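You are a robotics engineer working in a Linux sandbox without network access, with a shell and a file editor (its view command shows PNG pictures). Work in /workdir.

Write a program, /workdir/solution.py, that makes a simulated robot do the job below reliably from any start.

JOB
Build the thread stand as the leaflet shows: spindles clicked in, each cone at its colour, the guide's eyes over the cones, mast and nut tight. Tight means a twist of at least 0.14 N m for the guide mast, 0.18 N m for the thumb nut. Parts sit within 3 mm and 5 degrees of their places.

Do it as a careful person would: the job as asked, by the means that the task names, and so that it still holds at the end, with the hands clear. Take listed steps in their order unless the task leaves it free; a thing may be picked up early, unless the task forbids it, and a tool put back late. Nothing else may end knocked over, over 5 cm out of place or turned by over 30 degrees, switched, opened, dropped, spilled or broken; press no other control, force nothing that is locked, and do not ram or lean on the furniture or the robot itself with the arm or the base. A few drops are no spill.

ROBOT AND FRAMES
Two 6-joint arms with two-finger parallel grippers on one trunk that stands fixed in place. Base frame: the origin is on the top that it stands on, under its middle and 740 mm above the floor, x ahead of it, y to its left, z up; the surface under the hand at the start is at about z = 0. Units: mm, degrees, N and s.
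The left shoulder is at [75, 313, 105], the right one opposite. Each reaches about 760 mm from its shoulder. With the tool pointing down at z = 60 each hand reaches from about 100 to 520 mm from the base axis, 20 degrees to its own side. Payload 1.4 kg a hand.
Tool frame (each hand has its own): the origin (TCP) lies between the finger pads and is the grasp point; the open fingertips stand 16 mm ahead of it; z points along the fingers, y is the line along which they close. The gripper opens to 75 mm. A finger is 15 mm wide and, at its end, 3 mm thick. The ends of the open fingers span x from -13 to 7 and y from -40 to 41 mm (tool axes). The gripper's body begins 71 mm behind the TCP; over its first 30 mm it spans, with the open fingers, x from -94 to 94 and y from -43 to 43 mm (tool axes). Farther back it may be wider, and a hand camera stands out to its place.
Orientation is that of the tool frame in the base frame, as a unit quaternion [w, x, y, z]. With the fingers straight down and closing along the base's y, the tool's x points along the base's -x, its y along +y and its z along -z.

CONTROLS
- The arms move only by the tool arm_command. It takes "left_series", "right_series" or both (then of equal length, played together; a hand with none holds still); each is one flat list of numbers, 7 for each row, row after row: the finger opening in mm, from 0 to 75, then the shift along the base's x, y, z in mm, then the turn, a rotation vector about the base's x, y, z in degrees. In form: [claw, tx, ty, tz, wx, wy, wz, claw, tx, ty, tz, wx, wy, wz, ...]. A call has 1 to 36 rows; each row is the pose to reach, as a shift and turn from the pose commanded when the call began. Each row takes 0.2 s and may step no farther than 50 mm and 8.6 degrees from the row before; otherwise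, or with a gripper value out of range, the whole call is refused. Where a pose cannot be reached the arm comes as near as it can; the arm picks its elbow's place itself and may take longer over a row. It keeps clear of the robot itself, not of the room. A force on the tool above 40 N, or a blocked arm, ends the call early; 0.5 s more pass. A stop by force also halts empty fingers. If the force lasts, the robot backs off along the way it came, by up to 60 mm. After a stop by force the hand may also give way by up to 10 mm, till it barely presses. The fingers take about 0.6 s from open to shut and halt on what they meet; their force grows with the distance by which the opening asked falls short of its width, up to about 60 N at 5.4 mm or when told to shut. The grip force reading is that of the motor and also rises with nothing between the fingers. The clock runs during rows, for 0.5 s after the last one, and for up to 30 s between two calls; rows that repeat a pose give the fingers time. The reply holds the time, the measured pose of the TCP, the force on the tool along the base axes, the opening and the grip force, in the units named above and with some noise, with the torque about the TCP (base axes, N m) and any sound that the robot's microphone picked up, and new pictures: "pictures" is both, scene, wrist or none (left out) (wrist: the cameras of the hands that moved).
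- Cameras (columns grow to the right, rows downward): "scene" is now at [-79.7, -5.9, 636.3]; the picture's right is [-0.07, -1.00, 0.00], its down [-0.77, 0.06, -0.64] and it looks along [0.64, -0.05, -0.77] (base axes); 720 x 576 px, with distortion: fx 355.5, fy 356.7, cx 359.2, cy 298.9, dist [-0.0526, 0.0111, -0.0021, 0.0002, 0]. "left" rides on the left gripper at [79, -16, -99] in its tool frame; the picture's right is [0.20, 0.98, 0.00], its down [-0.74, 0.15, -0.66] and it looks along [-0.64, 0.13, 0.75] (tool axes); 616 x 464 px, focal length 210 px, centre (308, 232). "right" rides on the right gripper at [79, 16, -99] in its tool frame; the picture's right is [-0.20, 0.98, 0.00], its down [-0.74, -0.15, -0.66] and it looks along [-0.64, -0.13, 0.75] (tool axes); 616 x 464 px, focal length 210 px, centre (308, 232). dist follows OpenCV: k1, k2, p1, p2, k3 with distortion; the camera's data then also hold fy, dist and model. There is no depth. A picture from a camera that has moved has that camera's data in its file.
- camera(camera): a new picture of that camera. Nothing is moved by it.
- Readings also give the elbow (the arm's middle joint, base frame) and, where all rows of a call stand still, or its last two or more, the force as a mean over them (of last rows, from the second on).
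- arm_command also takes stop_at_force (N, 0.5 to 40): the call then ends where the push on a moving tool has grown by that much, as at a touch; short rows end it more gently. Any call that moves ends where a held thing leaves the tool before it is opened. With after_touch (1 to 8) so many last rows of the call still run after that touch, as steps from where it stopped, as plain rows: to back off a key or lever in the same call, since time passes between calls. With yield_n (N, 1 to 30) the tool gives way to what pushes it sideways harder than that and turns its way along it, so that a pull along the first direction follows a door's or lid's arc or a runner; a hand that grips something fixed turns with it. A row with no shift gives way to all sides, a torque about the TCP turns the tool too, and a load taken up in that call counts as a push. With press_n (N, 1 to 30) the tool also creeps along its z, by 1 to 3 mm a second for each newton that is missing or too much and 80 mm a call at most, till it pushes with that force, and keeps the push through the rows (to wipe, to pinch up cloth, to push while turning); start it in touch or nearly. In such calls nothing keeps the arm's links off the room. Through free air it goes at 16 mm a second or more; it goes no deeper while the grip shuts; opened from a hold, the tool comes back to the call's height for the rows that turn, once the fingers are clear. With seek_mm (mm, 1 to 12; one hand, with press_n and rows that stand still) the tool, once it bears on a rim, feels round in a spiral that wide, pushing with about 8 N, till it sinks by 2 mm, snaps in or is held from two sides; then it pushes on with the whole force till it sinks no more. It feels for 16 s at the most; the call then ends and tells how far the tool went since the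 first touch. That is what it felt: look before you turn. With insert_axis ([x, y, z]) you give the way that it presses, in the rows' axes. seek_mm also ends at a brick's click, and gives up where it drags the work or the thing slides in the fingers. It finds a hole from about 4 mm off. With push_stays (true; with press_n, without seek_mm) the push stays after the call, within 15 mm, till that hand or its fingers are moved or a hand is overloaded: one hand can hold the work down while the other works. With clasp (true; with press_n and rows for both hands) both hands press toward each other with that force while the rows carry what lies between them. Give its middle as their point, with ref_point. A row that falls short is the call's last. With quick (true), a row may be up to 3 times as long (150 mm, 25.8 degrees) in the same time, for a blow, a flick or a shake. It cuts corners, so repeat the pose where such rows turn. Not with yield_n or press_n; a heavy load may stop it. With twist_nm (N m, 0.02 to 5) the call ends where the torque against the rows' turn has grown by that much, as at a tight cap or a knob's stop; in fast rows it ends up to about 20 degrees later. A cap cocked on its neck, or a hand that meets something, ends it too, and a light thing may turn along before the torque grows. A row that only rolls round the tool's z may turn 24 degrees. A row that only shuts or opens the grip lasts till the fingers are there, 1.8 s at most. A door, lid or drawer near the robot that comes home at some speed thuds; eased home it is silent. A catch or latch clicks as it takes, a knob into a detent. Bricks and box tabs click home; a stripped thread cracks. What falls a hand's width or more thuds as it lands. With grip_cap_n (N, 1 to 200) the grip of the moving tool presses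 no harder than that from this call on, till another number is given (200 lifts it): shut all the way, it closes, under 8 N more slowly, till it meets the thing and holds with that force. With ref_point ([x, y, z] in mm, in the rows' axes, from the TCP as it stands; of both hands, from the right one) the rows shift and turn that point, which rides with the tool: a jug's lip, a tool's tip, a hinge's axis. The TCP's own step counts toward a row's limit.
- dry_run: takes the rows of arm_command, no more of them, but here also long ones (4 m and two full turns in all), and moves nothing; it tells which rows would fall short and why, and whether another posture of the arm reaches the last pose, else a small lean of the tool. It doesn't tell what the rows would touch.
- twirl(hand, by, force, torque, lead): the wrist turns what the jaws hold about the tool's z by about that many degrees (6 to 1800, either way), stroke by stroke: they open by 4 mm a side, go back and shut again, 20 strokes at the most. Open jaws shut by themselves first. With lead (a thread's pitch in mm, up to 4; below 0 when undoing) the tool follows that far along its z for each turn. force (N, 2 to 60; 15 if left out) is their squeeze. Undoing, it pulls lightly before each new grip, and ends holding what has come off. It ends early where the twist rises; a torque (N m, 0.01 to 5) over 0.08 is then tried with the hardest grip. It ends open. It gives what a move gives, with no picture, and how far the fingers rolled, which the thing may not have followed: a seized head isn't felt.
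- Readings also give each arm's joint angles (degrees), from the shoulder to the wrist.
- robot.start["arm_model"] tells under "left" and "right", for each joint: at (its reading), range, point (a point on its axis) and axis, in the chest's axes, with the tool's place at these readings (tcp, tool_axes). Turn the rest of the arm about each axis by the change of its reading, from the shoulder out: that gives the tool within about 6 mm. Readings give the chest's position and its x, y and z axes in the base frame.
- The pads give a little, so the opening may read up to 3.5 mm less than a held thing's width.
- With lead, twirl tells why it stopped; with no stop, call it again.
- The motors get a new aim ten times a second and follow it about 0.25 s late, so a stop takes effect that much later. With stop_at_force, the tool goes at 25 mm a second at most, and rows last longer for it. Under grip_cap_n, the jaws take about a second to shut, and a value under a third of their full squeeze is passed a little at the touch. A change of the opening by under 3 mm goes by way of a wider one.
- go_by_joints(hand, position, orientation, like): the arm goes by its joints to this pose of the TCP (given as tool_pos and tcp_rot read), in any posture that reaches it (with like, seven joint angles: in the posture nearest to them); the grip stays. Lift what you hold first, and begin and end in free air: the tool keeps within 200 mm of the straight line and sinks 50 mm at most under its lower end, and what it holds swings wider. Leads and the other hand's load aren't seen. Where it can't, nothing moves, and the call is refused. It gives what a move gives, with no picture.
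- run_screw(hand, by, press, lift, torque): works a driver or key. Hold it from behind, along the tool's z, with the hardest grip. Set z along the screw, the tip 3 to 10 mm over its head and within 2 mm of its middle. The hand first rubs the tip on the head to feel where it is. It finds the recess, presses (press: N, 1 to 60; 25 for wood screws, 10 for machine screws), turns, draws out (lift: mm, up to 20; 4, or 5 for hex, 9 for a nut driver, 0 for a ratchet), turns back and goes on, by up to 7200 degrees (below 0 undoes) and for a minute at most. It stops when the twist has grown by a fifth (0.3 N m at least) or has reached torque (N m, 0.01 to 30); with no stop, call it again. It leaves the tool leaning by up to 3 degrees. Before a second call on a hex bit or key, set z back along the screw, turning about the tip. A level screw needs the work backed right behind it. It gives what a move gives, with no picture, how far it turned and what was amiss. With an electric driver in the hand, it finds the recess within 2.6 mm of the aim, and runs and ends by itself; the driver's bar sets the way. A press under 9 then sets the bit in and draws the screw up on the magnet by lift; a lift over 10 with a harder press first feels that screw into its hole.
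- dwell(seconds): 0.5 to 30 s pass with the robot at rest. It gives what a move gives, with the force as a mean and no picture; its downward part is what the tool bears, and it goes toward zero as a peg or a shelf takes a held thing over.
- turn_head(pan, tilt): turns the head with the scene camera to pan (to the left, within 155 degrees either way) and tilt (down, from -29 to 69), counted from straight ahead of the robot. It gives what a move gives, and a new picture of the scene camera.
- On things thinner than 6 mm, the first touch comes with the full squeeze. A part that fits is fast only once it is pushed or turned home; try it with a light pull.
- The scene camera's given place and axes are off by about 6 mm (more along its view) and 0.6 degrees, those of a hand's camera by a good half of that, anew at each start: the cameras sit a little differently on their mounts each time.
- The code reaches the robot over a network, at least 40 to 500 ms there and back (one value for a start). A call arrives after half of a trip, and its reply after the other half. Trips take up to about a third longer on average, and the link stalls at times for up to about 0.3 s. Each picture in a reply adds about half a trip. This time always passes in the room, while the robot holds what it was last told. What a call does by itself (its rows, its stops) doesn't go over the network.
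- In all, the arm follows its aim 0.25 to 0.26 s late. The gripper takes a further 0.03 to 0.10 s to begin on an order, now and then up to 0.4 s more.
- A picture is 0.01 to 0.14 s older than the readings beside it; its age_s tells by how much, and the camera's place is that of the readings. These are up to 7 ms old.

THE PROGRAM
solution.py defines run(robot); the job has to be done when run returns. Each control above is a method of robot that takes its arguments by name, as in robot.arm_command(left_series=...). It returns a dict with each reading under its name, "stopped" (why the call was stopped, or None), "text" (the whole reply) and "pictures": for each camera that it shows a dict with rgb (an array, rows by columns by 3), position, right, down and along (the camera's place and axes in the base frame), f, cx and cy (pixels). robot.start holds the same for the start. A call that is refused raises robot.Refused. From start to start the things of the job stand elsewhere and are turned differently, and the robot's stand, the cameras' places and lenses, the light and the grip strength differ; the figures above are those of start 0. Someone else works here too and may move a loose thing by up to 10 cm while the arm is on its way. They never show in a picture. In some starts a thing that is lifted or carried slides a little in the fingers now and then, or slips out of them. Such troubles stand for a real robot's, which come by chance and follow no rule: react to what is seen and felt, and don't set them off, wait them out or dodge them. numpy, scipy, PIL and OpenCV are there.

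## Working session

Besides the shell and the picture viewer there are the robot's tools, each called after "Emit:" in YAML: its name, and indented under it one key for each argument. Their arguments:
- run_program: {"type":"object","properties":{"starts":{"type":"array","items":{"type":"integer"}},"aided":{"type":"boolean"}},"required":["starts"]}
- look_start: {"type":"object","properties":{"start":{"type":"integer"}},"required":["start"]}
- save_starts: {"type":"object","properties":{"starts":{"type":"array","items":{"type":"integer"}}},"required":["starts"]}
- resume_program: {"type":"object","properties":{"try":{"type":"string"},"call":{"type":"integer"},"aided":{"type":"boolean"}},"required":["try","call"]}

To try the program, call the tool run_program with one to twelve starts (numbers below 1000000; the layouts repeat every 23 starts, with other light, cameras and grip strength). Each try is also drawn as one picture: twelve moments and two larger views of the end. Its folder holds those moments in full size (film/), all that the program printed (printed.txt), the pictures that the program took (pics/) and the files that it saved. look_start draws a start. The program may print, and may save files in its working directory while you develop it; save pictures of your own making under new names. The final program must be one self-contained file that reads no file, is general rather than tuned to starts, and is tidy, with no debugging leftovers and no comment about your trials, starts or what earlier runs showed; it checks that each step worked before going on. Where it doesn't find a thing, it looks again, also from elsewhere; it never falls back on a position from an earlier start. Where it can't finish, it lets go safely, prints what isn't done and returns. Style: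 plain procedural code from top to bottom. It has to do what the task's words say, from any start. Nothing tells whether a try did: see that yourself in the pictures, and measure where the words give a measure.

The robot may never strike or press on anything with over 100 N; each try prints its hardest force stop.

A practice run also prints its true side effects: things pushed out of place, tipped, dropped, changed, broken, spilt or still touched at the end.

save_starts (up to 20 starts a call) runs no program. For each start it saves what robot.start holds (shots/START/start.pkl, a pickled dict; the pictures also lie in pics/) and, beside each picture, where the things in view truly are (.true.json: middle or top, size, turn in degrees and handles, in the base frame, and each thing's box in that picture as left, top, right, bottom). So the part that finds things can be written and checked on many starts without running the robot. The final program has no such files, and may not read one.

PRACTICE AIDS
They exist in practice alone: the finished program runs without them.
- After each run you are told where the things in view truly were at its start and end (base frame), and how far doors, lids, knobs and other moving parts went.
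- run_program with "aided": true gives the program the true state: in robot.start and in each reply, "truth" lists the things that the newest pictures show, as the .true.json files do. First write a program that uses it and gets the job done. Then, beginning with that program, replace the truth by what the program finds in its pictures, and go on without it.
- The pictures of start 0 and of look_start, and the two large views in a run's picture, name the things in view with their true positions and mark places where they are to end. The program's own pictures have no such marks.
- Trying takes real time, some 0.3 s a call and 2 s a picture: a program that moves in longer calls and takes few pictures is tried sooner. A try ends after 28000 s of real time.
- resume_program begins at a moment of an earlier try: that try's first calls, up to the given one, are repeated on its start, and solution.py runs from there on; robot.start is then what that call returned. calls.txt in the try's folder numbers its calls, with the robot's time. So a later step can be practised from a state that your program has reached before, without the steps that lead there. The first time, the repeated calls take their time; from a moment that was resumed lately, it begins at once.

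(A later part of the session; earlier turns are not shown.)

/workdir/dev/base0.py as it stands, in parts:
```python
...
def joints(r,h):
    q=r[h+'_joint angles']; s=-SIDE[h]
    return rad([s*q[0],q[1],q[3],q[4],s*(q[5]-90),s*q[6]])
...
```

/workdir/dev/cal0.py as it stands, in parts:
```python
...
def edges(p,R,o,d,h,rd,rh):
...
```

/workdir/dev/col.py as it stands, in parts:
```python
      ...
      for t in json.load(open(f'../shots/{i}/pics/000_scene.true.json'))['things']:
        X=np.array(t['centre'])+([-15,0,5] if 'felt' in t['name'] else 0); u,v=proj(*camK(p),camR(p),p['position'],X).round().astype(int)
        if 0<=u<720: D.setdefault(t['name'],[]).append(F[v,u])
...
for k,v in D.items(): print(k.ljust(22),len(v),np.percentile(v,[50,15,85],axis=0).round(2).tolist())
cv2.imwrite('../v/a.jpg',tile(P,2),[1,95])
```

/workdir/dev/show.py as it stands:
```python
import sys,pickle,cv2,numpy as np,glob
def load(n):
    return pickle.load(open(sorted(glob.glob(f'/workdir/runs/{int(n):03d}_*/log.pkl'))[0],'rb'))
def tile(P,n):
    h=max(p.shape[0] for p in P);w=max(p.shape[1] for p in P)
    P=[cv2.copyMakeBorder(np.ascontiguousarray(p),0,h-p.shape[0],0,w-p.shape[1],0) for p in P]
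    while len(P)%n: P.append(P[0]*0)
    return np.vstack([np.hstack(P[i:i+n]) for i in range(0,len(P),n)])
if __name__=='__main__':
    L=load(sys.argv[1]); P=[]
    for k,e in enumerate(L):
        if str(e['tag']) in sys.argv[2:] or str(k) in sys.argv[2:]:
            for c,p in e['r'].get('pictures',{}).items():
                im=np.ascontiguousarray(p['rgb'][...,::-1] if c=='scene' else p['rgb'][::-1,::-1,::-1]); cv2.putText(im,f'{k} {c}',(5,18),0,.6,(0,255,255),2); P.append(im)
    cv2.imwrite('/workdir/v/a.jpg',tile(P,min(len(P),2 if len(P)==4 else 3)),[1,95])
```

View /workdir/v/a.jpg

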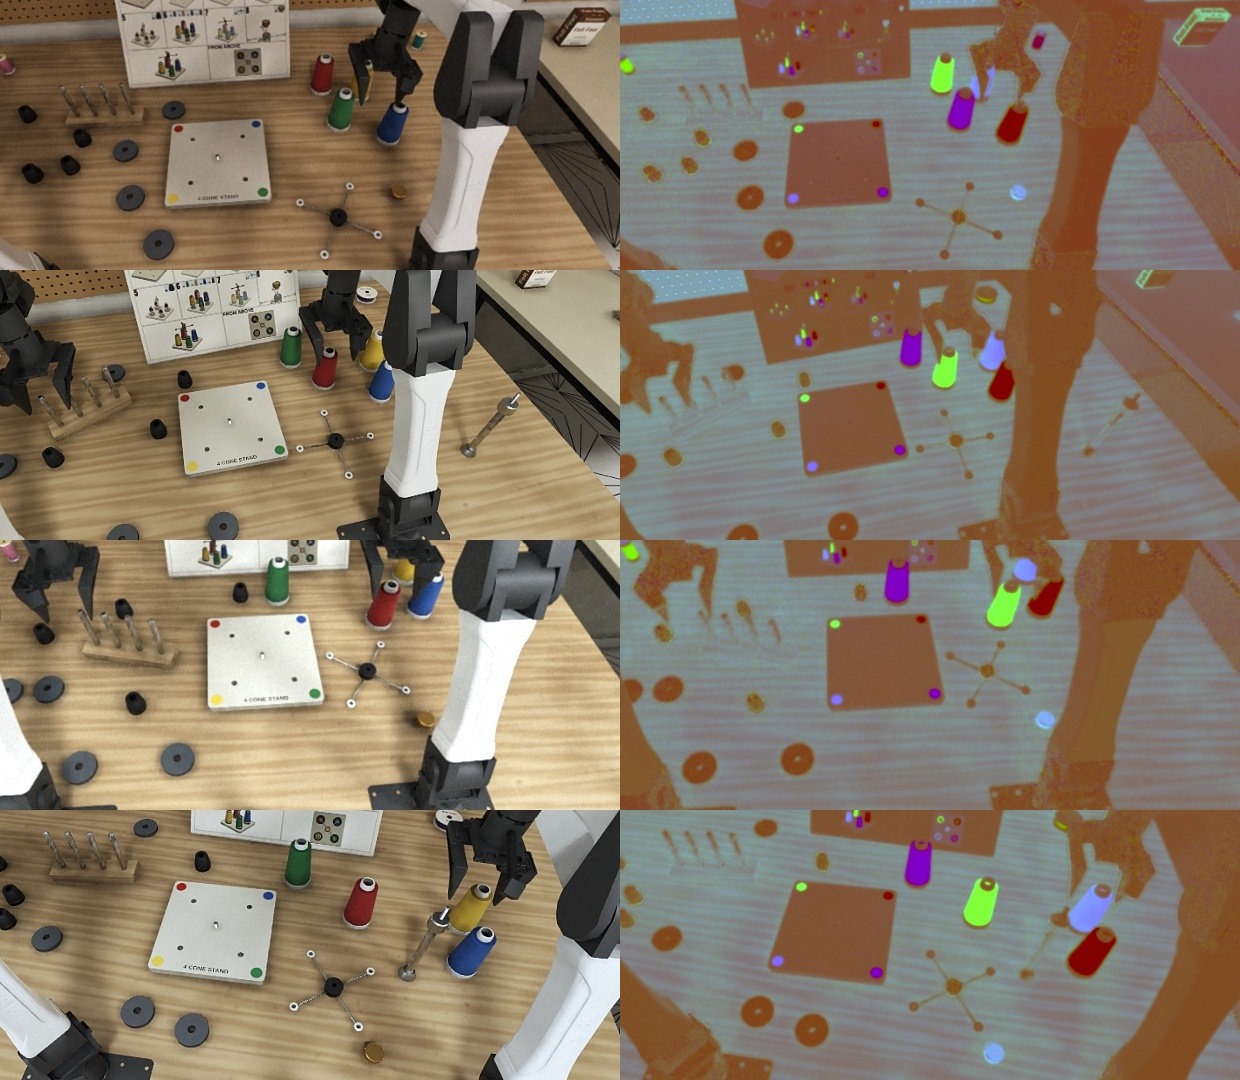

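```bash
mkdir -p /workdir/src; cd /workdir/src; cat > p1_model.py <<'EOF'
"""Builds the thread stand: mast, spindles, felt pads, adapters, cones, guide and thumb nut.

Every part is a known solid whose outline is fitted in the pictures. One Kalman filter holds the
places of the parts together with the errors of the arms and cameras, so each look also calibrates.
Lengths are in mm and angles in radians unless a name says otherwise.
"""
import cv2
import numpy as np
from scipy.spatial.transform import Rotation

# ------------------------------------------------------------------ geometry

DEG = np.pi / 180
UP = np.array([0.0, 0.0, 1.0])
norm = np.linalg.norm


def rot_x(angle):
    c, s = np.cos(angle), np.sin(angle)
    return np.array([[1, 0, 0], [0, c, -s], [0, s, c]])


def rot_y(angle):
    c, s = np.cos(angle), np.sin(angle)
    return np.array([[c, 0, s], [0, 1, 0], [-s, 0, c]])


def rot_z(angle):
    c, s = np.cos(angle), np.sin(angle)
    return np.array([[c, -s, 0], [s, c, 0], [0, 0, 1]])


def turn(vector):
    return cv2.Rodrigues(np.array(vector, float))[0]


def turn_vector(matrix):
    return Rotation.from_matrix(matrix).as_rotvec()


def chain(outer, inner):
    """A pose is (position, rotation matrix); this puts inner into the frame that holds outer."""
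    return outer[0] + outer[1] @ inner[0], outer[1] @ inner[1]


def invert(pose):
    return -pose[0] @ pose[1], pose[1].T


def raised(pose, height):
    return pose[0] + height * UP, pose[1]


def wrap(angle, period=2 * np.pi):
    return (angle + period / 2) % period - period / 2


def heading(matrix):
    return np.arctan2(matrix[1, 0], matrix[0, 0])


def lean(pose):
    return np.arccos(np.clip(pose[1][2, 2], -1, 1))


def ramp(value, low, high):
    return np.clip((value - low) / (high - low), 0, 1)


# ------------------------------------------------------------------ the arms

SIDE = {"left": 1.0, "right": -1.0}
OTHER = {"left": "right", "right": "left"}
SHOULDER = {hand: np.array([60.0, 300 * side, 105.0]) for hand, side in SIDE.items()}
UPPER_ARM = np.array([0.0, 0.0, 264.0])
FOREARM = np.array([-60.0, 0.0, 245.0])
WRIST = np.array([0.0, 0.0, 74.0])
TOOL = np.array([43.9, 0.0, 166.3])
JOINT_LOW = np.array([-145, -85, 22, -88, -88, -118]) * DEG
JOINT_HIGH = np.array([145, 115, 172, 88, 88, 118]) * DEG
CAMERA_AXES = Rotation.from_matrix([[0.2030, -0.7386, -0.6428], [0.9792, 0.1531, 0.1333],
                                    [0.0, -0.6565, 0.7543]]).as_matrix()
MOUNT = {hand: (np.array([78.5, -16.1 * side, -99.5]),
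                np.diag([1, side, 1]) @ CAMERA_AXES @ np.diag([side, 1, 1])) for hand, side in SIDE.items()}


def links(hand, joints):
    """The poses of upper arm, forearm, wrist and tool."""
    swing = rot_z(joints[0])
    upper = SHOULDER[hand] + 20 * swing[:, 0], swing @ rot_y(joints[1])
    fore = chain(upper, (UPPER_ARM, rot_y(joints[2])))
    wrist = chain(fore, (FOREARM, rot_y(joints[3])))
    palm = chain(wrist, (WRIST, rot_x(joints[4]) @ rot_z(joints[5])))
    return upper, fore, wrist, (palm[0] + palm[1] @ TOOL, palm[1])


def forward(hand, joints):
    return links(hand, joints)[3]


def inverse(hand, pose):
    """The joint angles for a tool pose; beyond the reach they lie outside the joints' ranges."""
    palm = pose[0] - pose[1] @ TOOL - SHOULDER[hand]
    swing = np.arctan2(palm[1], palm[0])
    axes = rot_z(-swing) @ pose[1]
    pitch = np.arctan2(axes[0, 2], axes[2, 2]) % (2 * np.pi)
    out = np.hypot(palm[0], palm[1]) - 20 - WRIST[2] * np.sin(pitch)
    high = palm[2] - WRIST[2] * np.cos(pitch)
    first, second = UPPER_ARM[2], np.hypot(FOREARM[0], FOREARM[2])
    bend = np.arccos(min(max((out ** 2 + high ** 2 - first ** 2 - second ** 2) / (2 * first * second), -1), 1))
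    shoulder = np.arctan2(out, high) - np.arctan2(second * np.sin(bend), first + second * np.cos(bend))
    elbow = bend + np.arctan2(-FOREARM[0], FOREARM[2])
    return np.array([swing, shoulder, elbow, pitch - shoulder - elbow,
                     -np.arcsin(min(max(axes[1, 2], -1), 1)), np.arctan2(axes[1, 0], axes[1, 1])])


def joint_margin(joints):
    return min((joints - JOINT_LOW).min(), (JOINT_HIGH - joints).min())


def weight_torques(joints):
    """Roughly what the arm's own weight puts on each joint, in N m."""
    pitch = joints[1] + joints[2] + joints[3]
    wrist = 1.9 * np.sin(pitch)
    elbow = wrist + 5.2 * np.sin(joints[1] + joints[2] - 14 * DEG)
    return np.array([0, elbow + 8.4 * np.sin(joints[1]), elbow, wrist, 0.5 * np.sin(joints[4]) * np.cos(pitch), 0])


def balls_along(start, end, radius, spacing):
    count = int(norm(np.subtract(end, start)) / spacing) + 2
    return np.c_[np.linspace(start, end, count), np.full(count, radius)]


FINGER_BALLS = np.vstack([balls_along((back + r, r, z), (6.5 - r, r, z), r, 1.5 * r) for z, back, r in (
    (14, -5, 2), (10, -9, 2.2), (5, -14, 2.8), (-1, -20, 3.5), (-9, -28, 5), (-19, -40, 7), (-32, -60, 9),
    (-52, -95, 13))] + [balls_along((-84, 29, -60), (-22, 29, -60), 12, 16)])
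BODY_BALLS = np.vstack([balls_along((x, -38, -80), (x, 38, -80), 11, 13) for x in (-10, -28, -46, -65, -84)]
                       + [balls_along((x, -30, -65), (x, 30, -65), 8, 12) for x in (-20, -42, -64, -86)]
                       + [balls_along((-48, 0, -105), (-44, 0, -170), 36, 25),
                          balls_along((-15, -4, -116), (75, -15, -108), 5, 9), [[85, -17, -106, 17]]])


def hand_balls(hand, gap):
    """Balls (x, y, z, radius) that fill the gripper and its camera, in the tool's frame."""
    finger = FINGER_BALLS + [0, gap / 2, 0, 0]
    return np.vstack([finger, finger * [1, -1, 1, 1], BODY_BALLS * [1, SIDE[hand], 1, 1]])


def placed(pose, balls):
    return np.c_[balls[:, :3] @ pose[1].T + pose[0], balls[:, 3]]


LINK_BALLS = (np.vstack([balls_along((0, 0, 30), (0, 0, 200), 38, 35), [[0, 0, 225, 50], [0, 0, 264, 52]]]),
              np.vstack([balls_along((-60, 0, 40), FOREARM, 38, 35), [[-25, 0, 20, 48]]]),
              np.array([[0, 0, 0, 45], [0, 0, 45, 40], [-62, 0, 74, 42], [-50, 0, 35, 35]], float))


def arm_balls(hand, joints, gap):
    """Balls that fill the upper arm, forearm, wrist and hand: four arrays in the base frame."""
    return [placed(pose, balls) for pose, balls in zip(links(hand, joints), LINK_BALLS + (hand_balls(hand, gap),))]


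# ------------------------------------------------------------------ the parts

COLOURS = ("red", "blue", "green", "yellow")
CORNERS = np.array([[1, 1, 0], [1, -1, 0], [-1, -1, 0], [-1, 1, 0]], float)
PLATE_TOP = 18.0
PLATE_HALF = 102.0
HOLE_OFFSET = 55.0
DOT_OFFSET = 88.0
RACK_PITCH = 44.0
RACK_FLOOR = 9.0
RACK_TOP = 30.0


def solid(colour, profile, creases=(), at=(0, 0, 0), axes=np.eye(3)):
    """A turned body. Its profile of (radius, height) runs out along the bottom, up, and in along the top."""
    return dict(colour=colour, profile=np.array(profile, float), creases=creases, pose=(np.array(at, float), axes))


def cone_shape(colour):
    return [solid("grey", [(0, 0), (27.5, 0), (27.2, 6), (0, 6)]),
            solid(colour, [(0, 6), (27, 6), (19, 95), (0, 95)]),
            solid("grey", [(0, 95), (13, 95), (12, 105), (8, 105), (8, 95)], creases=(3,))]


SHAPES = {
    "plate": [solid("steel", [(0, 0), (4, 0), (4, 12), (0, 12)])],
    "mast": [solid("steel", [(0, 0), (17, 0), (17, 2), (10, 16), (8, 16), (8, 150), (15, 150), (15, 172), (3, 172),
                             (3, 191), (0, 191)])],
    "spindle": [solid("steel", [(0, 0), (4, 0), (4, 12), (6, 12), (6, 102), (3, 106), (0, 106)])],
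    "pad": [solid("dark", [(7, 0), (28, 0), (28, 10), (7, 10), (7, 0)], creases=(3,))],
    "adapter": [solid("dark", [(7, 0), (17.5, 0), (17.5, 8), (12, 34), (7, 34), (7, 0)], creases=(4,))],
    "guide": [solid("dark", [(4, 0), (15, 0), (15, 16), (4, 16), (4, 0)])]
             + [solid("light", [(4, 0), (8, 0), (8, 4), (4, 4), (4, 0)], at=HOLE_OFFSET * corner) for corner in CORNERS]
             + [solid("wire", [(0, 15), (2, 15), (2, 70), (0, 70)], at=(0, 0, 2),
                      axes=rot_z((45 + 90 * k) * DEG) @ rot_y(90 * DEG)) for k in range(4)],
    "nut": [solid("brass", [(0, 0), (8, 0), (8, 10), (16, 10), (16, 24), (0, 24)])],
    **{colour: cone_shape(colour) for colour in COLOURS},
}


def frusta_of(shape):
    """Rows of (foot x y z, axis x y z, length, foot radius, top radius) that fill a shape."""
    rows = []
    for body in shape:
        place, axes = body["pose"]
        for (r0, z0), (r1, z1) in zip(body["profile"], body["profile"][1:]):
            if z1 > z0:
                rows.append([*(place + z0 * axes[:, 2]), *axes[:, 2], z1 - z0, r0, r1])
    return np.array(rows)


FRUSTA = {kind: frusta_of(shape) for kind, shape in SHAPES.items()}
HEIGHT = {kind: max(body["profile"][:, 1].max() for body in shape if body["colour"] != "wire")
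          for kind, shape in SHAPES.items()}


def frusta_at(kind, pose):
    rows = FRUSTA[kind]
    return np.c_[rows[:, :3] @ pose[1].T + pose[0], rows[:, 3:6] @ pose[1].T, rows[:, 6:]]


EOF
cat > p2_belief.py <<'EOF'
# ------------------------------------------------------------------ what is believed

BELIEF = {"mean": np.zeros(0), "cov": np.zeros((0, 0)), "slots": {}}
PARTS = {}
ARMS = {}
ARM_SPREAD = np.r_[np.array([1.0, 1.2, 1.5, 2.5, 3.0, 2.0]) * DEG,        # zero error of each joint
                   np.array([0, 0.06, 0.06, 0.25, 0.3, 0]) * DEG,         # its give for each N m
                   np.array([0.06, 0.03, 0.02, 0.04, 0.06, 0.06]) * DEG,  # its play
                   2, 2, 5, np.full(3, 0.35 * DEG)]                       # the camera's seat
ARM_MEAN = np.r_[np.zeros(6), np.array([0, 0.03, 0.03, 0.15, 0, 0]) * DEG,
                 np.array([-0.13, -0.04, 0, -0.03, -0.06, -0.12]) * DEG, np.zeros(6)]
POSTURE_SPREAD = np.array([0.05, 0.07, 0.07, 0.12, 0.1, 0.1]) * DEG


def believe(name, spread, mean=0.0):
    """Starts the unknowns of this name afresh, independent of all others."""
    if name not in BELIEF["slots"]:
        BELIEF["slots"][name] = len(BELIEF["mean"]) + np.arange(len(spread))
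        BELIEF["mean"] = np.pad(BELIEF["mean"], (0, len(spread)))
        BELIEF["cov"] = np.pad(BELIEF["cov"], (0, len(spread)))
    slot = BELIEF["slots"][name]
    BELIEF["mean"][slot] = mean
    BELIEF["cov"][slot] = BELIEF["cov"][:, slot] = 0
    BELIEF["cov"][slot, slot] = np.square(spread)


def doubt(name, spread, keep=1.0):
    slot = BELIEF["slots"][name]
    BELIEF["mean"][slot] *= keep
    BELIEF["cov"][slot] *= keep
    BELIEF["cov"][:, slot] *= keep
    BELIEF["cov"][slot, slot] += np.square(spread)


def value(name):
    return BELIEF["mean"][BELIEF["slots"][name]]


def pose_spread(sideways, height, tilt_deg, yaw_deg):
    return np.array([sideways, sideways, height, tilt_deg * DEG, tilt_deg * DEG, yaw_deg * DEG])


def start_belief():
    BELIEF.update(mean=np.zeros(0), cov=np.zeros((0, 0)), slots={})
    PARTS.clear()
    believe("scene", np.r_[3.5, 3.5, 9, np.full(3, 0.45 * DEG)])
    for hand in SIDE:
        believe(hand, ARM_SPREAD, ARM_MEAN)
        believe(hand + " posture", POSTURE_SPREAD)
        ARMS[hand] = dict(joints=None, slack=np.zeros(6), gap=75.0)


def note_joints(hand, joints):
    """Takes in a new reading: the play shifts sides, and what held for the last posture fades."""
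    arm = ARMS[hand]
    if arm["joints"] is not None:
        change = joints - arm["joints"]
        arm["slack"] = np.clip(arm["slack"] + change / (0.2 * DEG), -1, 1)
        keep = np.exp(-norm(change) / (40 * DEG) - 0.05 * min(norm(change) / DEG, 1))
        doubt(hand + " posture", POSTURE_SPREAD * np.sqrt(1 - keep ** 2), keep)
    arm["joints"] = joints


def note_reply(reply):
    for hand, side in SIDE.items():
        if hand + "_tool_pos" in reply:
            read = np.delete(reply[hand + "_joint angles"], 2) - [0, 0, 0, 0, 90, 0]
            by_joints = forward(hand, read * [-side, 1, 1, 1, -side, -side] * DEG)[1]
            axes = Rotation.from_quat(np.roll(reply[hand + "_tcp_rot"], -1)).as_matrix()
            axes = turn(0.3 * turn_vector(by_joints @ axes.T)) @ axes
            note_joints(hand, inverse(hand, (np.array(reply[hand + "_tool_pos"], float), axes)))
            ARMS[hand].update(gap=reply[hand + "_finger_gap"], force=np.array(reply[hand + "_wrist_force"]),
                              torque=np.array(reply[hand + "_wrist_torque"]))


def joint_error(hand, joints):
    """How far the links truly stand from what the motors read."""
    errors = value(hand)
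    return (errors[:6] + errors[6:12] * weight_torques(joints) + errors[12:18] * ARMS[hand]["slack"]
            + value(hand + " posture"))


def true_joints(hand):
    return ARMS[hand]["joints"] + joint_error(hand, ARMS[hand]["joints"])


def tool_pose(hand):
    return forward(hand, true_joints(hand))


def camera_seat(hand):
    error = value(hand)[18:]
    return chain(MOUNT[hand], (error[:3], turn(error[3:])))


def camera_pose(view):
    name = view["camera"]
    if name == "scene":
        return chain(view["given"], (value(name)[:3], turn(value(name)[3:])))
    return chain(forward(name, view["joints"] + joint_error(name, view["joints"])), camera_seat(name))


def set_part(name, kind, pose, spread, hand=None):
    """Puts a part at a pose in the base frame or, if a hand holds it, in that tool's frame."""
    PARTS.setdefault(name, {}).update(kind=kind, pose=pose, hand=hand)
    believe(name, spread)


def own_pose(name):
    (place, axes), error = PARTS[name]["pose"], value(name)
    return place + error[:3], turn(error[3:]) @ axes


def part_pose(name):
    hand = PARTS[name]["hand"]
    return chain(tool_pose(hand), own_pose(name)) if hand else own_pose(name)


def sensitivity(pose_of, names):
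    """How a pose (shift, turn) depends on the unknowns of these parts, arms and cameras."""
    base = pose_of()
    rows = np.zeros((6, len(BELIEF["mean"])))
    names = [name for name in names if name]
    for name in set(names + [hand + " posture" for hand in names if hand in SIDE]):
        for index in BELIEF["slots"][name]:
            BELIEF["mean"][index] += 1e-4
            place, axes = pose_of()
            BELIEF["mean"][index] -= 1e-4
            change = axes @ base[1].T
            rows[:, index] = np.r_[place - base[0], change[2, 1], change[0, 2], change[1, 0]] / 1e-4
    return rows


def hand_over(name, hand):
    """From now on the part rides with this hand or, with None, stays where it is."""
    def pose_of():
        return chain(invert(tool_pose(hand)), part_pose(name)) if hand else part_pose(name)
    slot = BELIEF["slots"][name]
    mapping = np.eye(len(BELIEF["mean"]))
    mapping[slot] = sensitivity(pose_of, [name, hand, PARTS[name]["hand"]])
    PARTS[name].update(pose=pose_of(), hand=hand)
    BELIEF["mean"][slot] = 0
    BELIEF["cov"] = mapping @ BELIEF["cov"] @ mapping.T


def fuse(rows, information, pull):
    """The Kalman step for a measurement of rows @ unknowns, given in information form."""
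    cross = BELIEF["cov"] @ rows.T
    gain = cross @ np.linalg.inv(np.eye(len(rows)) + information @ rows @ cross)
    BELIEF["mean"] += gain @ pull
    cov = BELIEF["cov"] - gain @ information @ cross.T
    BELIEF["cov"] = (cov + cov.T) / 2


EOF
cat > p3_vision.py <<'EOF'
# ------------------------------------------------------------------ pictures

TINTS = ("steel", "grey", "dark", "light", "brass") + COLOURS
WOOD = {}
SAMPLES = np.random.default_rng(0).standard_normal((1500, 6))
NEAR_FINGER = np.array([(6, 0, 16), (6, 3, 16), (-4, 0, 16), (6, 26, -60), (6, 2, -60), (-48, 0, -22),
                        (-70, 0, -60), (-14, 38, -66)], float)
PALM_CORNERS = np.array([(x, y * half, z) for y in (-1, 1) for x, half, z in (
    (2, 46, -72), (2, 46, -90), (-14, 46, -58), (-94, 46, -54), (-40, 56, -90), (-14, 40, -150))], float)


def project(view, local):
    """Pixels of points given in the camera's frame."""
    depth = np.maximum(local[..., 2], 5)
    x, y = local[..., 0] / depth, local[..., 1] / depth
    if view["dist"].any():
        k1, k2, p1, p2 = view["dist"][:4]
        r2 = np.minimum(x * x + y * y, 4)
        scale = 1 + r2 * (k1 + k2 * r2) + 2 * p1 * y + 2 * p2 * x
        x, y = x * scale + p2 * r2, y * scale + p1 * r2
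    lens = view["lens"]
    return np.stack([x * lens[0, 0] + lens[0, 2], y * lens[1, 1] + lens[1, 2]], -1)


def pixels_of(view, points):
    eye, axes = camera_pose(view)
    return project(view, (points - eye) @ axes)


def points_at_height(view, pixels, height):
    """Where the pixels' rays come down to a height; far away for rays that do not."""
    eye, axes = camera_pose(view)
    flat = cv2.undistortPoints(np.array(pixels, float).reshape(-1, 1, 2), view["lens"], view["dist"])[:, 0]
    rays = np.c_[flat, np.ones(len(flat))] @ axes.T
    return eye + rays * (abs(eye[2] - height) / np.maximum(-rays[:, 2:], 1e-3))


def on_table(points):
    return (points[:, 0] > 20) & (points[:, 0] < 700) & (points[:, 1] > -720) & (points[:, 1] < 900)


def robot_mask(view):
    """The pixels that the robot itself fills, and the picture's rim."""
    mask = np.ones(view["rgb"].shape[:2], np.uint8)
    mask[4:-4, 4:-4] = 0
    eye, axes = camera_pose(view)
    for hand, arm in ARMS.items():
        if hand == view["camera"]:
            seat = camera_seat(hand)
            finger = NEAR_FINGER + [0, arm["gap"] / 2, 0]
            for corners in (finger, finger * [1, -1, 1], PALM_CORNERS):
                hull = cv2.convexHull(project(view, (corners - seat[0]) @ seat[1]).round().astype(np.int32))
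                cv2.fillConvexPoly(mask, hull, 1)
                cv2.polylines(mask, [hull], True, 1, 4)
        else:
            balls = np.vstack(arm_balls(hand, true_joints(hand), arm["gap"])
                              + [balls_along(SHOULDER[hand] - 80 * UP, SHOULDER[hand], 52, 40)])
            local = (balls[:, :3] - eye) @ axes
            for pixel, depth, radius in zip(project(view, local), local[:, 2], balls[:, 3]):
                if depth > 60:
                    cv2.circle(mask, pixel.astype(int), int(view["lens"][0, 0] * radius / depth + 2), 1, -1)
    return mask > 0


def tint_maps(light, red, warm):
    """How much each pixel looks like each of TINTS, from its brightness and hue relative to the wood."""
    def near(centre_red, centre_warm, inner, outer):
        return ramp(np.hypot(red - centre_red, warm - centre_warm), outer, inner)
    grey = near(-0.16, -0.3, 0.12, 0.29)
    dark = np.maximum(grey, ramp(light, -0.8, -1.3) * near(-0.1, -0.2, 0.3, 0.45)) * ramp(light, 0.05, -0.55)
    return np.stack([0 * grey, grey, dark, grey * ramp(light, -0.7, 0), near(0.17, 0.6, 0.28, 0.52),
                     near(1.1, -0.2, 0.45, 0.9), near(-0.65, -0.9, 0.33, 0.62), near(-0.85, 0.2, 0.32, 0.62),
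                     near(-0.02, 0.75, 0.28, 0.58)])


def edge_maps(tones):
    """The strength, from 0 to 1, of an edge across each of eight directions."""
    tones = tones * np.float32([1, 1.3, 1.3])
    across, down = (cv2.Sobel(tones, cv2.CV_32F, dx, 1 - dx, scale=1 / 8) for dx in (1, 0))
    xx, xy, yy = (across * across).sum(-1), (across * down).sum(-1), (down * down).sum(-1)
    maps = []
    for angle in np.arange(8) * np.pi / 8:
        c, s = float(np.cos(angle)), float(np.sin(angle))
        strength = c * c * xx + 2 * c * s * xy + s * s * yy
        maps.append(strength / (strength + 0.05 ** 2 + 4 * (xx + yy - strength)))
    return np.stack(maps)


def make_view(camera, picture):
    """A picture with its camera's data and the maps that the fits work on."""
    axes = Rotation.from_matrix(np.transpose([picture["right"], picture["down"], picture["along"]])).as_matrix()
    view = dict(camera=camera, given=(np.array(picture["position"], float), axes),
                dist=np.array(picture.get("dist", np.zeros(5)), float),
                rgb=cv2.GaussianBlur(np.float32(picture["rgb"]), (0, 0), 0.6),
                lens=np.array([[picture["f"], 0, picture["cx"] - 0.5],
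                               [0, picture.get("fy", picture["f"]), picture["cy"] - 0.5], [0, 0, 1]]))
    if camera in SIDE:
        view["joints"] = inverse(camera, chain(view["given"], invert(MOUNT[camera])))
        note_joints(camera, view["joints"])
    view["hidden"] = robot_mask(view)
    logs = np.log(view["rgb"] + 12)
    tones = np.dstack([logs.mean(-1), logs[..., 0] - logs[..., 1], logs[..., 1] - logs[..., 2]])
    rows, columns = np.array(np.nonzero(~view["hidden"][::6, ::6])) * 6
    table = tones[rows, columns][on_table(points_at_height(view, np.c_[columns, rows], 0))]
    table = table[(abs(table[:, 1] - 0.2) < 0.15) & (abs(table[:, 2] - 0.38) < 0.17)]
    if len(table) > 300:
        WOOD[camera] = np.median(table, 0)
    view["tones"] = tones - WOOD.get(camera, np.float32([4.9, 0.17, 0.32]))
    view["tints"] = tint_maps(*cv2.split(view["tones"]))
    view["edges"] = edge_maps(tones)
    return view


# ------------------------------------------------------------------ outlines

def ring(radius, spacing):
    angles = np.linspace(0, 2 * np.pi, max(int(2 * np.pi * radius / spacing), 10), endpoint=False)
    return np.c_[np.cos(angles), np.sin(angles), 0 * angles]


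def marks(points, along, outward, tint):
    """Outline samples: rows of (point, direction of the edge, outward direction, tint inside)."""
    rows = np.empty((len(points), 10))
    rows[:, :3], rows[:, 3:6], rows[:, 6:9], rows[:, 9] = points, along, outward, TINTS.index(tint)
    return rows


def moved_marks(pose, rows):
    return np.c_[rows[:, :3] @ pose[1].T + pose[0], rows[:, 3:6] @ pose[1].T, rows[:, 6:9] @ pose[1].T, rows[:, 9]]


def body_outline(body, eye, spacing):
    """The rims and flanks of a turned body that stand out for an eye given in the body's frame."""
    profile, tint = body["profile"], body["colour"]
    steps = np.diff(profile, axis=0)
    normals = steps[:, ::-1] * [1, -1] / norm(steps, axis=1)[:, None]
    found = []
    for index in range(1, len(profile) - 1):
        (radius, height), before, after = profile[index], normals[index - 1], normals[index]
        if before[0] * after[1] - before[1] * after[0] > 0:
            radial = ring(radius, spacing)
            sight = np.c_[radial @ eye - radius, np.full(len(radial), eye[2] - height)]
            faces = (sight @ before > 0).astype(int) + (sight @ after > 0)
            for spokes, inside in ((radial[faces == 1], tint), (radial[(faces == 2) & (index in body["creases"])], "steel")):
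                outward = spokes * (before + after)[0] + UP * (before + after)[1]
                found.append(marks(spokes * radius + height * UP, spokes @ rot_z(np.pi / 2), outward, inside))
    for (radius, height), step, normal in zip(profile, steps, normals):
        if step[1] > 2:
            cosine = (radius - normal[1] * (eye[2] - height) / normal[0]) / max(norm(eye[:2]), 1e-6)
            count = int(norm(step) / spacing) + 1
            flank = [radius, height] + step * (np.arange(count)[:, None] + 0.5) / count
            for sign in (-1, 1) if abs(cosine) < 1 else ():
                spoke = rot_z(np.arctan2(eye[1], eye[0]) + sign * np.arccos(cosine))[:, 0]
                plane = np.array([spoke, UP])
                found.append(marks(flank @ plane, step @ plane / norm(step), normal @ plane, tint))
    return np.vstack(found)


def plate_outline(eye, spacing):
    """The plate's colour dots, its holes and its far edges."""
    found = []
    for corner, colour in zip(CORNERS, PARTS["plate"]["colours"]):
        for offset, radius, tint in ((DOT_OFFSET, 10.0, colour), (HOLE_OFFSET, 4.8, "dark")):
            spokes = ring(radius, 0.7 * spacing)
            found.append(marks(offset * corner + radius * spokes, spokes @ rot_z(np.pi / 2), spokes, tint))
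    for quarter in range(4):
        outward, along, _ = rot_z(quarter * np.pi / 2).T
        if eye @ outward < PLATE_HALF:
            found.append(marks(PLATE_HALF * outward + np.arange(-90, 90, 2.5 * spacing)[:, None] * along,
                               along, outward, "light"))
    return found


def blocked(eye, points, frusta, margin):
    """Whether the line from each point to the eye passes through one of the frusta, grown by a margin."""
    if not len(frusta):
        return np.zeros(len(points), bool)
    rays, starts = eye - points, points[:, None] - frusta[:, :3]
    axis, length, foot, top = frusta[:, 3:6], frusta[:, 6], frusta[:, 7], frusta[:, 8]
    level, climb = (starts * axis).sum(-1), rays @ axis.T + 1e-9
    ends = (-margin - level) / climb, (length + margin - level) / climb
    first, last = np.maximum(np.minimum(*ends), 0), np.minimum(np.maximum(*ends), 1)
    radius, growth = foot + margin + (top - foot) / length * level, (top - foot) / length * climb
    a = (rays ** 2).sum(-1)[:, None] - climb ** 2 - growth ** 2
    b = (starts * rays[:, None]).sum(-1) - level * climb - radius * growth
    c = (starts ** 2).sum(-1) - level ** 2 - radius ** 2
    least = np.min([t * (a * t + 2 * b) + c for t in (first, last, np.clip(-b / (a + 1e-9), first, last))], 0)
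    return ((least < 0) & (first < last)).any(1)


def outline(view, kind, pose, others, pitch=2.5):
    """A part's visible outline: points, their outward directions in the picture, tints, and the share in view."""
    eye, axes = camera_pose(view)
    local_eye = (eye - pose[0]) @ pose[1]
    spacing = pitch * norm(local_eye - HEIGHT[kind] / 2 * UP) / view["lens"][0, 0]
    if kind == "plate":
        rows = plate_outline(local_eye, spacing)
    else:
        rows = [moved_marks(body["pose"], body_outline(body, (local_eye - body["pose"][0]) @ body["pose"][1], spacing))
                for body in SHAPES[kind] if body["colour"] != "wire"]
    rows = np.vstack(rows)
    rows = moved_marks(pose, rows[~blocked(local_eye, rows[:, :3], FRUSTA[kind], -0.3)])
    local = (rows[:, :3] - eye) @ axes
    pixels = project(view, local)
    normals = (project(view, local + 0.1 * rows[:, 3:6] @ axes) - pixels)[:, ::-1] * [1, -1]
    normals *= np.sign(((project(view, local + 0.1 * rows[:, 6:9] @ axes) - pixels) * normals).sum(1))[:, None]
    normals /= norm(normals, axis=1)[:, None] + 1e-12
    shown = ~lookup(view["hidden"][None], 0, pixels) & (local[:, 2] > 25)
    shown[shown] = ~blocked(eye, rows[shown, :3], others, 1.0)
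    return rows[shown, :3], normals[shown], rows[shown, 9].astype(int), shown.sum() / max(len(shown), 1)


def lookup(maps, layers, pixels):
    columns = np.clip(pixels[..., 0] + 0.5, 0, maps.shape[2] - 1).astype(int)
    rows = np.clip(pixels[..., 1] + 0.5, 0, maps.shape[1] - 1).astype(int)
    return maps[layers, rows, columns]


def match(view, pixels, normals, tints, reach=1.5):
    """How well each outline sample lies on an edge that has the part's colour on its inner side."""
    directions = np.round(np.arctan2(normals[:, 1], normals[:, 0]) * 8 / np.pi).astype(int) % 8
    edge = lookup(view["edges"], directions, pixels)
    inside = lookup(view["tints"], tints, pixels - reach * normals)
    outside = lookup(view["tints"], tints, pixels + reach * normals)
    return np.where(tints == 0, edge, 0.5 * edge * (0.3 + 0.7 * inside) + 0.5 * (inside - 0.8 * outside))


def standing_frusta(*without):
    """All that is known to stand about or be held, as frusta."""
    found = [frusta_at(part["kind"], part_pose(name)) for name, part in PARTS.items() if name not in without]
    return np.vstack(found + [FIXTURES["rack"]])


FIXTURES = {"rack": np.zeros((0, 9))}


# ------------------------------------------------------------------ fitting a part to a picture

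def pixel_rates(view, points, centre):
    """The points' pixels, and how these move with a shift of the part and a turn about its centre."""
    pixels = pixels_of(view, points)
    moves = [np.tile(unit, (len(points), 1)) for unit in np.eye(3)] + [np.cross(unit, points - centre) for unit in np.eye(3)]
    return pixels, (pixels_of(view, points + 1e-4 * np.array(moves)) - pixels) / 1e-4


def nudged(pose, change):
    return pose[0] + change[:3], turn(change[3:]) @ pose[1]


def edge_offsets(view, pixels, normals, width):
    """How far along its normal each sample lies from the likeliest edge, and how clear that edge is."""
    steps = np.arange(-5, 5.1, 0.5)
    lines = pixels[:, None] + normals[:, None] * steps[:, None]
    aside = normals[:, None, ::-1] * [0.8, -0.8]
    shades = sum(cv2.remap(view["rgb"], np.float32(lines + k * aside), None, cv2.INTER_CUBIC) for k in (-1, 0, 1)) / 3
    slope = norm(shades[:, 2:] - shades[:, :-2], axis=2) / (norm(shades, axis=2).mean(1)[:, None] + 25)
    before, middle, after = slope[:, :-2], slope[:, 1:-1], slope[:, 2:]
    merit = np.sqrt(middle) * (middle >= before) * (middle > after) * np.exp(-0.5 * (steps[2:-2] / width) ** 2)
    best = np.arange(len(pixels)), merit.argmax(1)
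    bend = np.minimum(before[best] - 2 * middle[best] + after[best], -1e-9)
    offsets = steps[2:-2][best[1]] + np.clip(0.25 * (before[best] - after[best]) / bend, -0.25, 0.25)
    return offsets, ramp(middle[best], 0.02, 0.09) * (merit[best] > 0)


def rough_fits(view, kind, pose, others, root):
    """A few poses, in units of the prior's spread, at which the outline matches best."""
    points, normals, tints, _ = outline(view, kind, pose, others, 4)
    if len(points) < 6:
        return []
    pixels, rates = pixel_rates(view, points, pose[0])
    rates = np.float32(root.T @ rates.reshape(6, -1))
    span = np.sqrt((rates ** 2).sum() / len(points))
    seeds, scale = np.zeros((1, 6)), 1.3
    while span * scale > 0.8:
        count = len(SAMPLES) if span > 3 else 300
        trials = np.vstack([seeds, seeds[np.arange(count) % len(seeds)] + scale * SAMPLES[:count]])
        moves = (np.float32(trials) @ rates).reshape(len(trials), -1, 2)
        scores = match(view, np.float32(pixels) + moves, np.float32(normals), tints).mean(1) - 0.004 * (trials ** 2).sum(1)
        seeds = []
        while len(seeds) < 6 and scores.max() > -1:
            best = scores.argmax()
            seeds.append(trials[best])
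            scores[((moves - moves[best]) ** 2).sum(2).mean(1) < 1.5 ** 2] = -1
        seeds, scale = np.array(seeds), scale / 2.5
    return list(seeds[:3])


def fine_fit(view, kind, pose, others, root, guess):
    """Slides the outline onto the picture's edges, from a guess in units of the prior's spread."""
    for width in (2.0, 1.5, 1.2):
        trial = nudged(pose, root @ guess)
        points, normals, tints, share = outline(view, kind, trial, others)
        if len(points) < 10:
            return None
        pixels, rates = pixel_rates(view, points, trial[0])
        offsets, clear = edge_offsets(view, pixels, normals, width)
        design = np.c_[(rates * normals).sum(2).T @ root, np.full(len(points), 0.15)]
        wanted = offsets + design[:, :6] @ guess
        misses = offsets
        for _ in range(4):
            weights = clear / (1 + (misses / (0.4 * width)) ** 2) ** 2 / (0.45 ** 2 + 0.05 ** 2 * len(points))
            information = design.T @ (design * weights[:, None])
            pull = design.T @ (weights * wanted)
            solution = np.linalg.solve(information + np.eye(7), pull)
            misses = wanted - design @ solution
        guess = solution[:6]
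    swell = information[:6, 6] / (information[6, 6] + 1)
    return dict(guess=guess, share=share, count=len(points), pose=nudged(pose, root @ guess),
                information=information[:6, :6] - np.outer(swell, information[6, :6]), pull=pull[:6] - swell * pull[6],
                snug=float(np.mean(np.minimum(2 * clear, 1) / (1 + (misses / 0.8) ** 4))),
                score=float(match(view, pixels, normals, tints).mean()))


def measure(view, name, least=0.45):
    """Fits a part to a picture and takes the fit in. True: seen, False: not there, None: not in view."""
    kind, pose, camera = PARTS[name]["kind"], part_pose(name), camera_pose(view)
    others = standing_frusta(name)
    points, _, _, share = outline(view, kind, pose, others)
    if len(points) < 12 or share < 0.15:
        return None
    rows = sensitivity(lambda: chain(camera, chain(invert(camera_pose(view)), part_pose(name))),
                       [name, view["camera"], PARTS[name]["hand"]])
    blur = np.diag(pose_spread(0.05 + 0.12 * norm(pose[0] - camera[0]) / view["lens"][0, 0], 0.2, 0.08, 0.08) ** 2)
    root = np.linalg.cholesky(rows @ BELIEF["cov"] @ rows.T + blur)
    fits = [fine_fit(view, kind, pose, others, root, guess) for guess in rough_fits(view, kind, pose, others, root)]
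    fit = max(filter(None, fits), key=lambda f: f["snug"] + f["score"] - 0.008 * f["guess"] @ f["guess"], default=None)
    PARTS[name]["fit"] = fit
    if fit is None:
        return None
    if fit["snug"] < least or fit["score"] < 0.7 * least or norm(fit["guess"]) > 6:
        return False
    whiten = np.linalg.inv(root)
    soften = np.linalg.inv(np.eye(6) + fit["information"] @ whiten @ blur @ whiten.T)
    fuse(whiten @ rows, soften @ fit["information"], soften @ fit["pull"])
    return True


EOF
cd ../dev; cat > lib.py <<'EOF'
import sys,glob,pickle,json,time
sys.path.insert(0,'/workdir/dev')
from show import tile
for _f in sorted(glob.glob('/workdir/src/p*.py')): exec(compile(open(_f).read(),_f,'exec'))
np.set_printoptions(suppress=True,linewidth=190,precision=2)
def ortho(view,name,rgb,w=40,z0=-8,z1=None,s=6,draw=True):
    kind=PARTS[name]['kind'];pose=PARTS[name]['fit']['pose'] if PARTS[name].get('fit') else part_pose(name); eye=camera_pose(view)[0]
    z1=z1 or HEIGHT[kind]+8; c=pose[0]+pose[1][:,2]*(z0+z1)/2
    d=(c-eye)/norm(c-eye); u=np.cross(d,pose[1][:,2]);u/=norm(u); v=np.cross(u,d); hh=max((z1-z0)/2,w*.8)
    a,b=np.meshgrid(np.arange(-w,w,1/s),np.arange(hh,-hh,-1/s))
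    im=cv2.remap(np.ascontiguousarray(rgb[...,::-1]),np.float32(pixels_of(view,c+a[...,None]*u+b[...,None]*v)),None,cv2.INTER_CUBIC); im=(255*(im/255)**.7).astype(np.uint8)
    if draw:
      for X in outline(view,kind,pose,standing_frusta(name))[0]:
        r=X-eye; Y=eye+r*((c-eye)@d)/(r@d)-c; cv2.circle(im,(int((Y@u+w)*s+.5),int((hh-Y@v)*s+.5)),1,(255,0,255),-1)
    return im
def overlay(view,rgb,names=None,s=1):
    im=np.ascontiguousarray(rgb[...,::-1]).copy(); im[cv2.Canny(view['hidden'].astype(np.uint8)*255,50,100)>0]=(255,255,0); im=cv2.resize(im,None,fx=s,fy=s,interpolation=cv2.INTER_CUBIC)
    for n in names or PARTS:
        X=outline(view,PARTS[n]['kind'],part_pose(n),standing_frusta(n))[0]
        for u,v in ((pixels_of(view,X)+.5)*s).astype(int): im[v:v+1+(s>1),u:u+1+(s>1)]=(255,0,255)
    return im if view['camera']=='scene' else np.ascontiguousarray(im[::-1,::-1])
def report():
    sd=np.sqrt(np.diag(BELIEF['cov']))
    for h in SIDE:
        sc=np.r_[np.full(18,1/DEG),1,1,1,np.full(3,1/DEG)]; v=value(h)*sc; s=sd[BELIEF['slots'][h]]*sc
        print(h,'off',v[:6],'flex',v[7:11],'play',v[12:18],'seat',v[18:],'sd',s[18:21])
    print('scene',value('scene')*np.r_[1,1,1,np.full(3,1/DEG)],'plate',part_pose('plate')[0],heading(part_pose('plate')[1])/DEG)
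EOF
cat > t1.py <<'EOF'
exec(open('lib.py').read())
start_belief()
set_part('plate','plate',(np.array([358,53,PLATE_TOP]),rot_z(0)),pose_spread(6,2,.01,2)); PARTS['plate']['colours']=COLOURS
for i,t in enumerate(json.load(open('../shots/0/pics/000_scene.true.json'))['things']+[dict(name='spindle',centre=[498,250,0],foot_top_z=[9],yaw=0)]):
    k=[k for k in SHAPES if k in t['name']][0]
    set_part(f'{k}{i}',k,(np.array([*t['centre'][:2],t['foot_top_z'][0]]),rot_z(t['yaw']*DEG)),pose_spread(.3,.05,.05,.3))
set_part('mast','mast',(np.array([252,-425,0.]),np.eye(3)),pose_spread(6,.05,.05,.1));set_part('nut','nut',(np.array([248,-305,0.]),np.eye(3)),pose_spread(6,.05,.05,.1))
FIXTURES['rack']=np.array([[499,250+44*k,0,0,0,1,RACK_TOP,16,16] for k in range(4)],float)
L=[e for r in ('005','006','007') for e in pickle.load(open(f'../runs/{r}_start0/log.pkl','rb'))]
P={};t0=time.time()
for k,e in enumerate(L):
    note_reply(e['r'])
    if k<5: continue
    for c,p in e['r'].get('pictures',{}).items():
        v=make_view(c,p); out=[]
        for n in PARTS:
            if c!='scene' and norm(part_pose(n)[0]-camera_pose(v)[0])>450: continue
            ok=measure(v,n)
            if ok is not None:
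                f=PARTS[n]['fit']; out.append(f"{n}{'' if ok else '!'}:{f['snug']:.1f}/{f['score']:.1f}/{norm(f['guess']):.1f}") if not ok or norm(f['guess'])>3.5 or n=='plate' else 0
                d=norm(part_pose(n)[0]-camera_pose(v)[0])
                if c!='scene' and k>45: P.setdefault(PARTS[n]['kind'],[]).append((d,k,ortho(v,n,p['rgb'],w=36 if PARTS[n]['kind'] in COLOURS+('pad',) else 24,s=5)))
        if k%3==2: print(k,c,*out)
report();print(time.time()-t0,part_pose('mast')[0],part_pose('nut')[0])
def row(ims): h=max(i.shape[0] for i in ims); return np.hstack([cv2.copyMakeBorder(i,0,h-i.shape[0],0,2,0) for i in ims])
g=lambda k,n:[x[2] for x in sorted(P[k],key=lambda x:x[0])[:n]]
a=row(g('mast',3)+g('spindle',1)+g('blue',1)+g('green',1)); b=row(g('adapter',3)[1:]+g('nut',4)[1:]+g('guide',3)[1:])
w=max(a.shape[1],b.shape[1]); cv2.imwrite('../v/a.jpg',np.vstack([cv2.copyMakeBorder(i,0,0,0,w-i.shape[1],0) for i in (a,b)]),[1,95])
EOF
python3 t1.py
```

```text
5 scene plate:0.9/0.8/0.6 mast!:0.4/0.4/1.8
8 left plate:0.8/0.8/4.7 green11:0.7/0.6/4.0
11 left plate:0.9/0.8/0.9
14 left plate:0.9/0.9/2.0
17 left plate:0.8/0.8/1.6
20 left plate:0.8/0.9/2.1
23 left plate:0.9/0.9/1.3
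29 right plate:0.8/0.8/1.6
32 right plate:0.9/0.8/2.1
35 right plate:0.9/0.8/1.7
38 right plate:0.8/0.9/1.6 nut!:0.4/0.3/0.6
41 right plate:0.9/0.8/2.0
50 left
53 right
59 right plate!:0.3/0.3/1.9 red2:0.8/0.8/3.7
65 left mast!:0.3/0.3/2.4
68 left red2:0.5/0.5/4.6 blue5!:0.3/0.1/0.7 green11!:0.3/0.2/0.6 guide12!:0.3/0.1/0.9 nut!:0.3/0.3/0.6
71 left adapter1:0.6/0.7/5.8 pad3!:0.3/0.2/1.0 pad6!:0.4/0.2/0.6 pad9!:0.3/0.4/0.9
74 left plate!:0.4/0.3/5.2 pad0:0.6/0.6/4.5
86 right
92 left plate:0.8/0.8/1.2
95 left plate:0.8/0.8/0.8
left off [-1.8   0.7  -0.06  0.6  -4.38  0.95] flex [-0.06 -0.02  0.39 -0.17] play [-0.18 -0.06 -0.02 -0.04 -0.14 -0.1 ] seat [ 1.05  2.52  3.2  -0.34 -0.07 -0.05] sd [0.7  0.43 0.34]
right off [-0.76 -0.54 -0.83  1.32 -2.04 -0.15] flex [0.11 0.11 0.3  0.09] play [-0.15 -0.07  0.01 -0.05 -0.04 -0.13] seat [-0.77 -2.04 11.85  0.53  0.03 -0.02] sd [0.7  0.54 0.47]
scene [ -3.4   -0.6  -10.22  -0.37   0.37   0.41] plate [351.82  50.66  20.13] 0.021588273665407005
13.29071044921875 [ 245.25 -432.47   -0.01] [ 238.04 -308.39   -0.  ]
```

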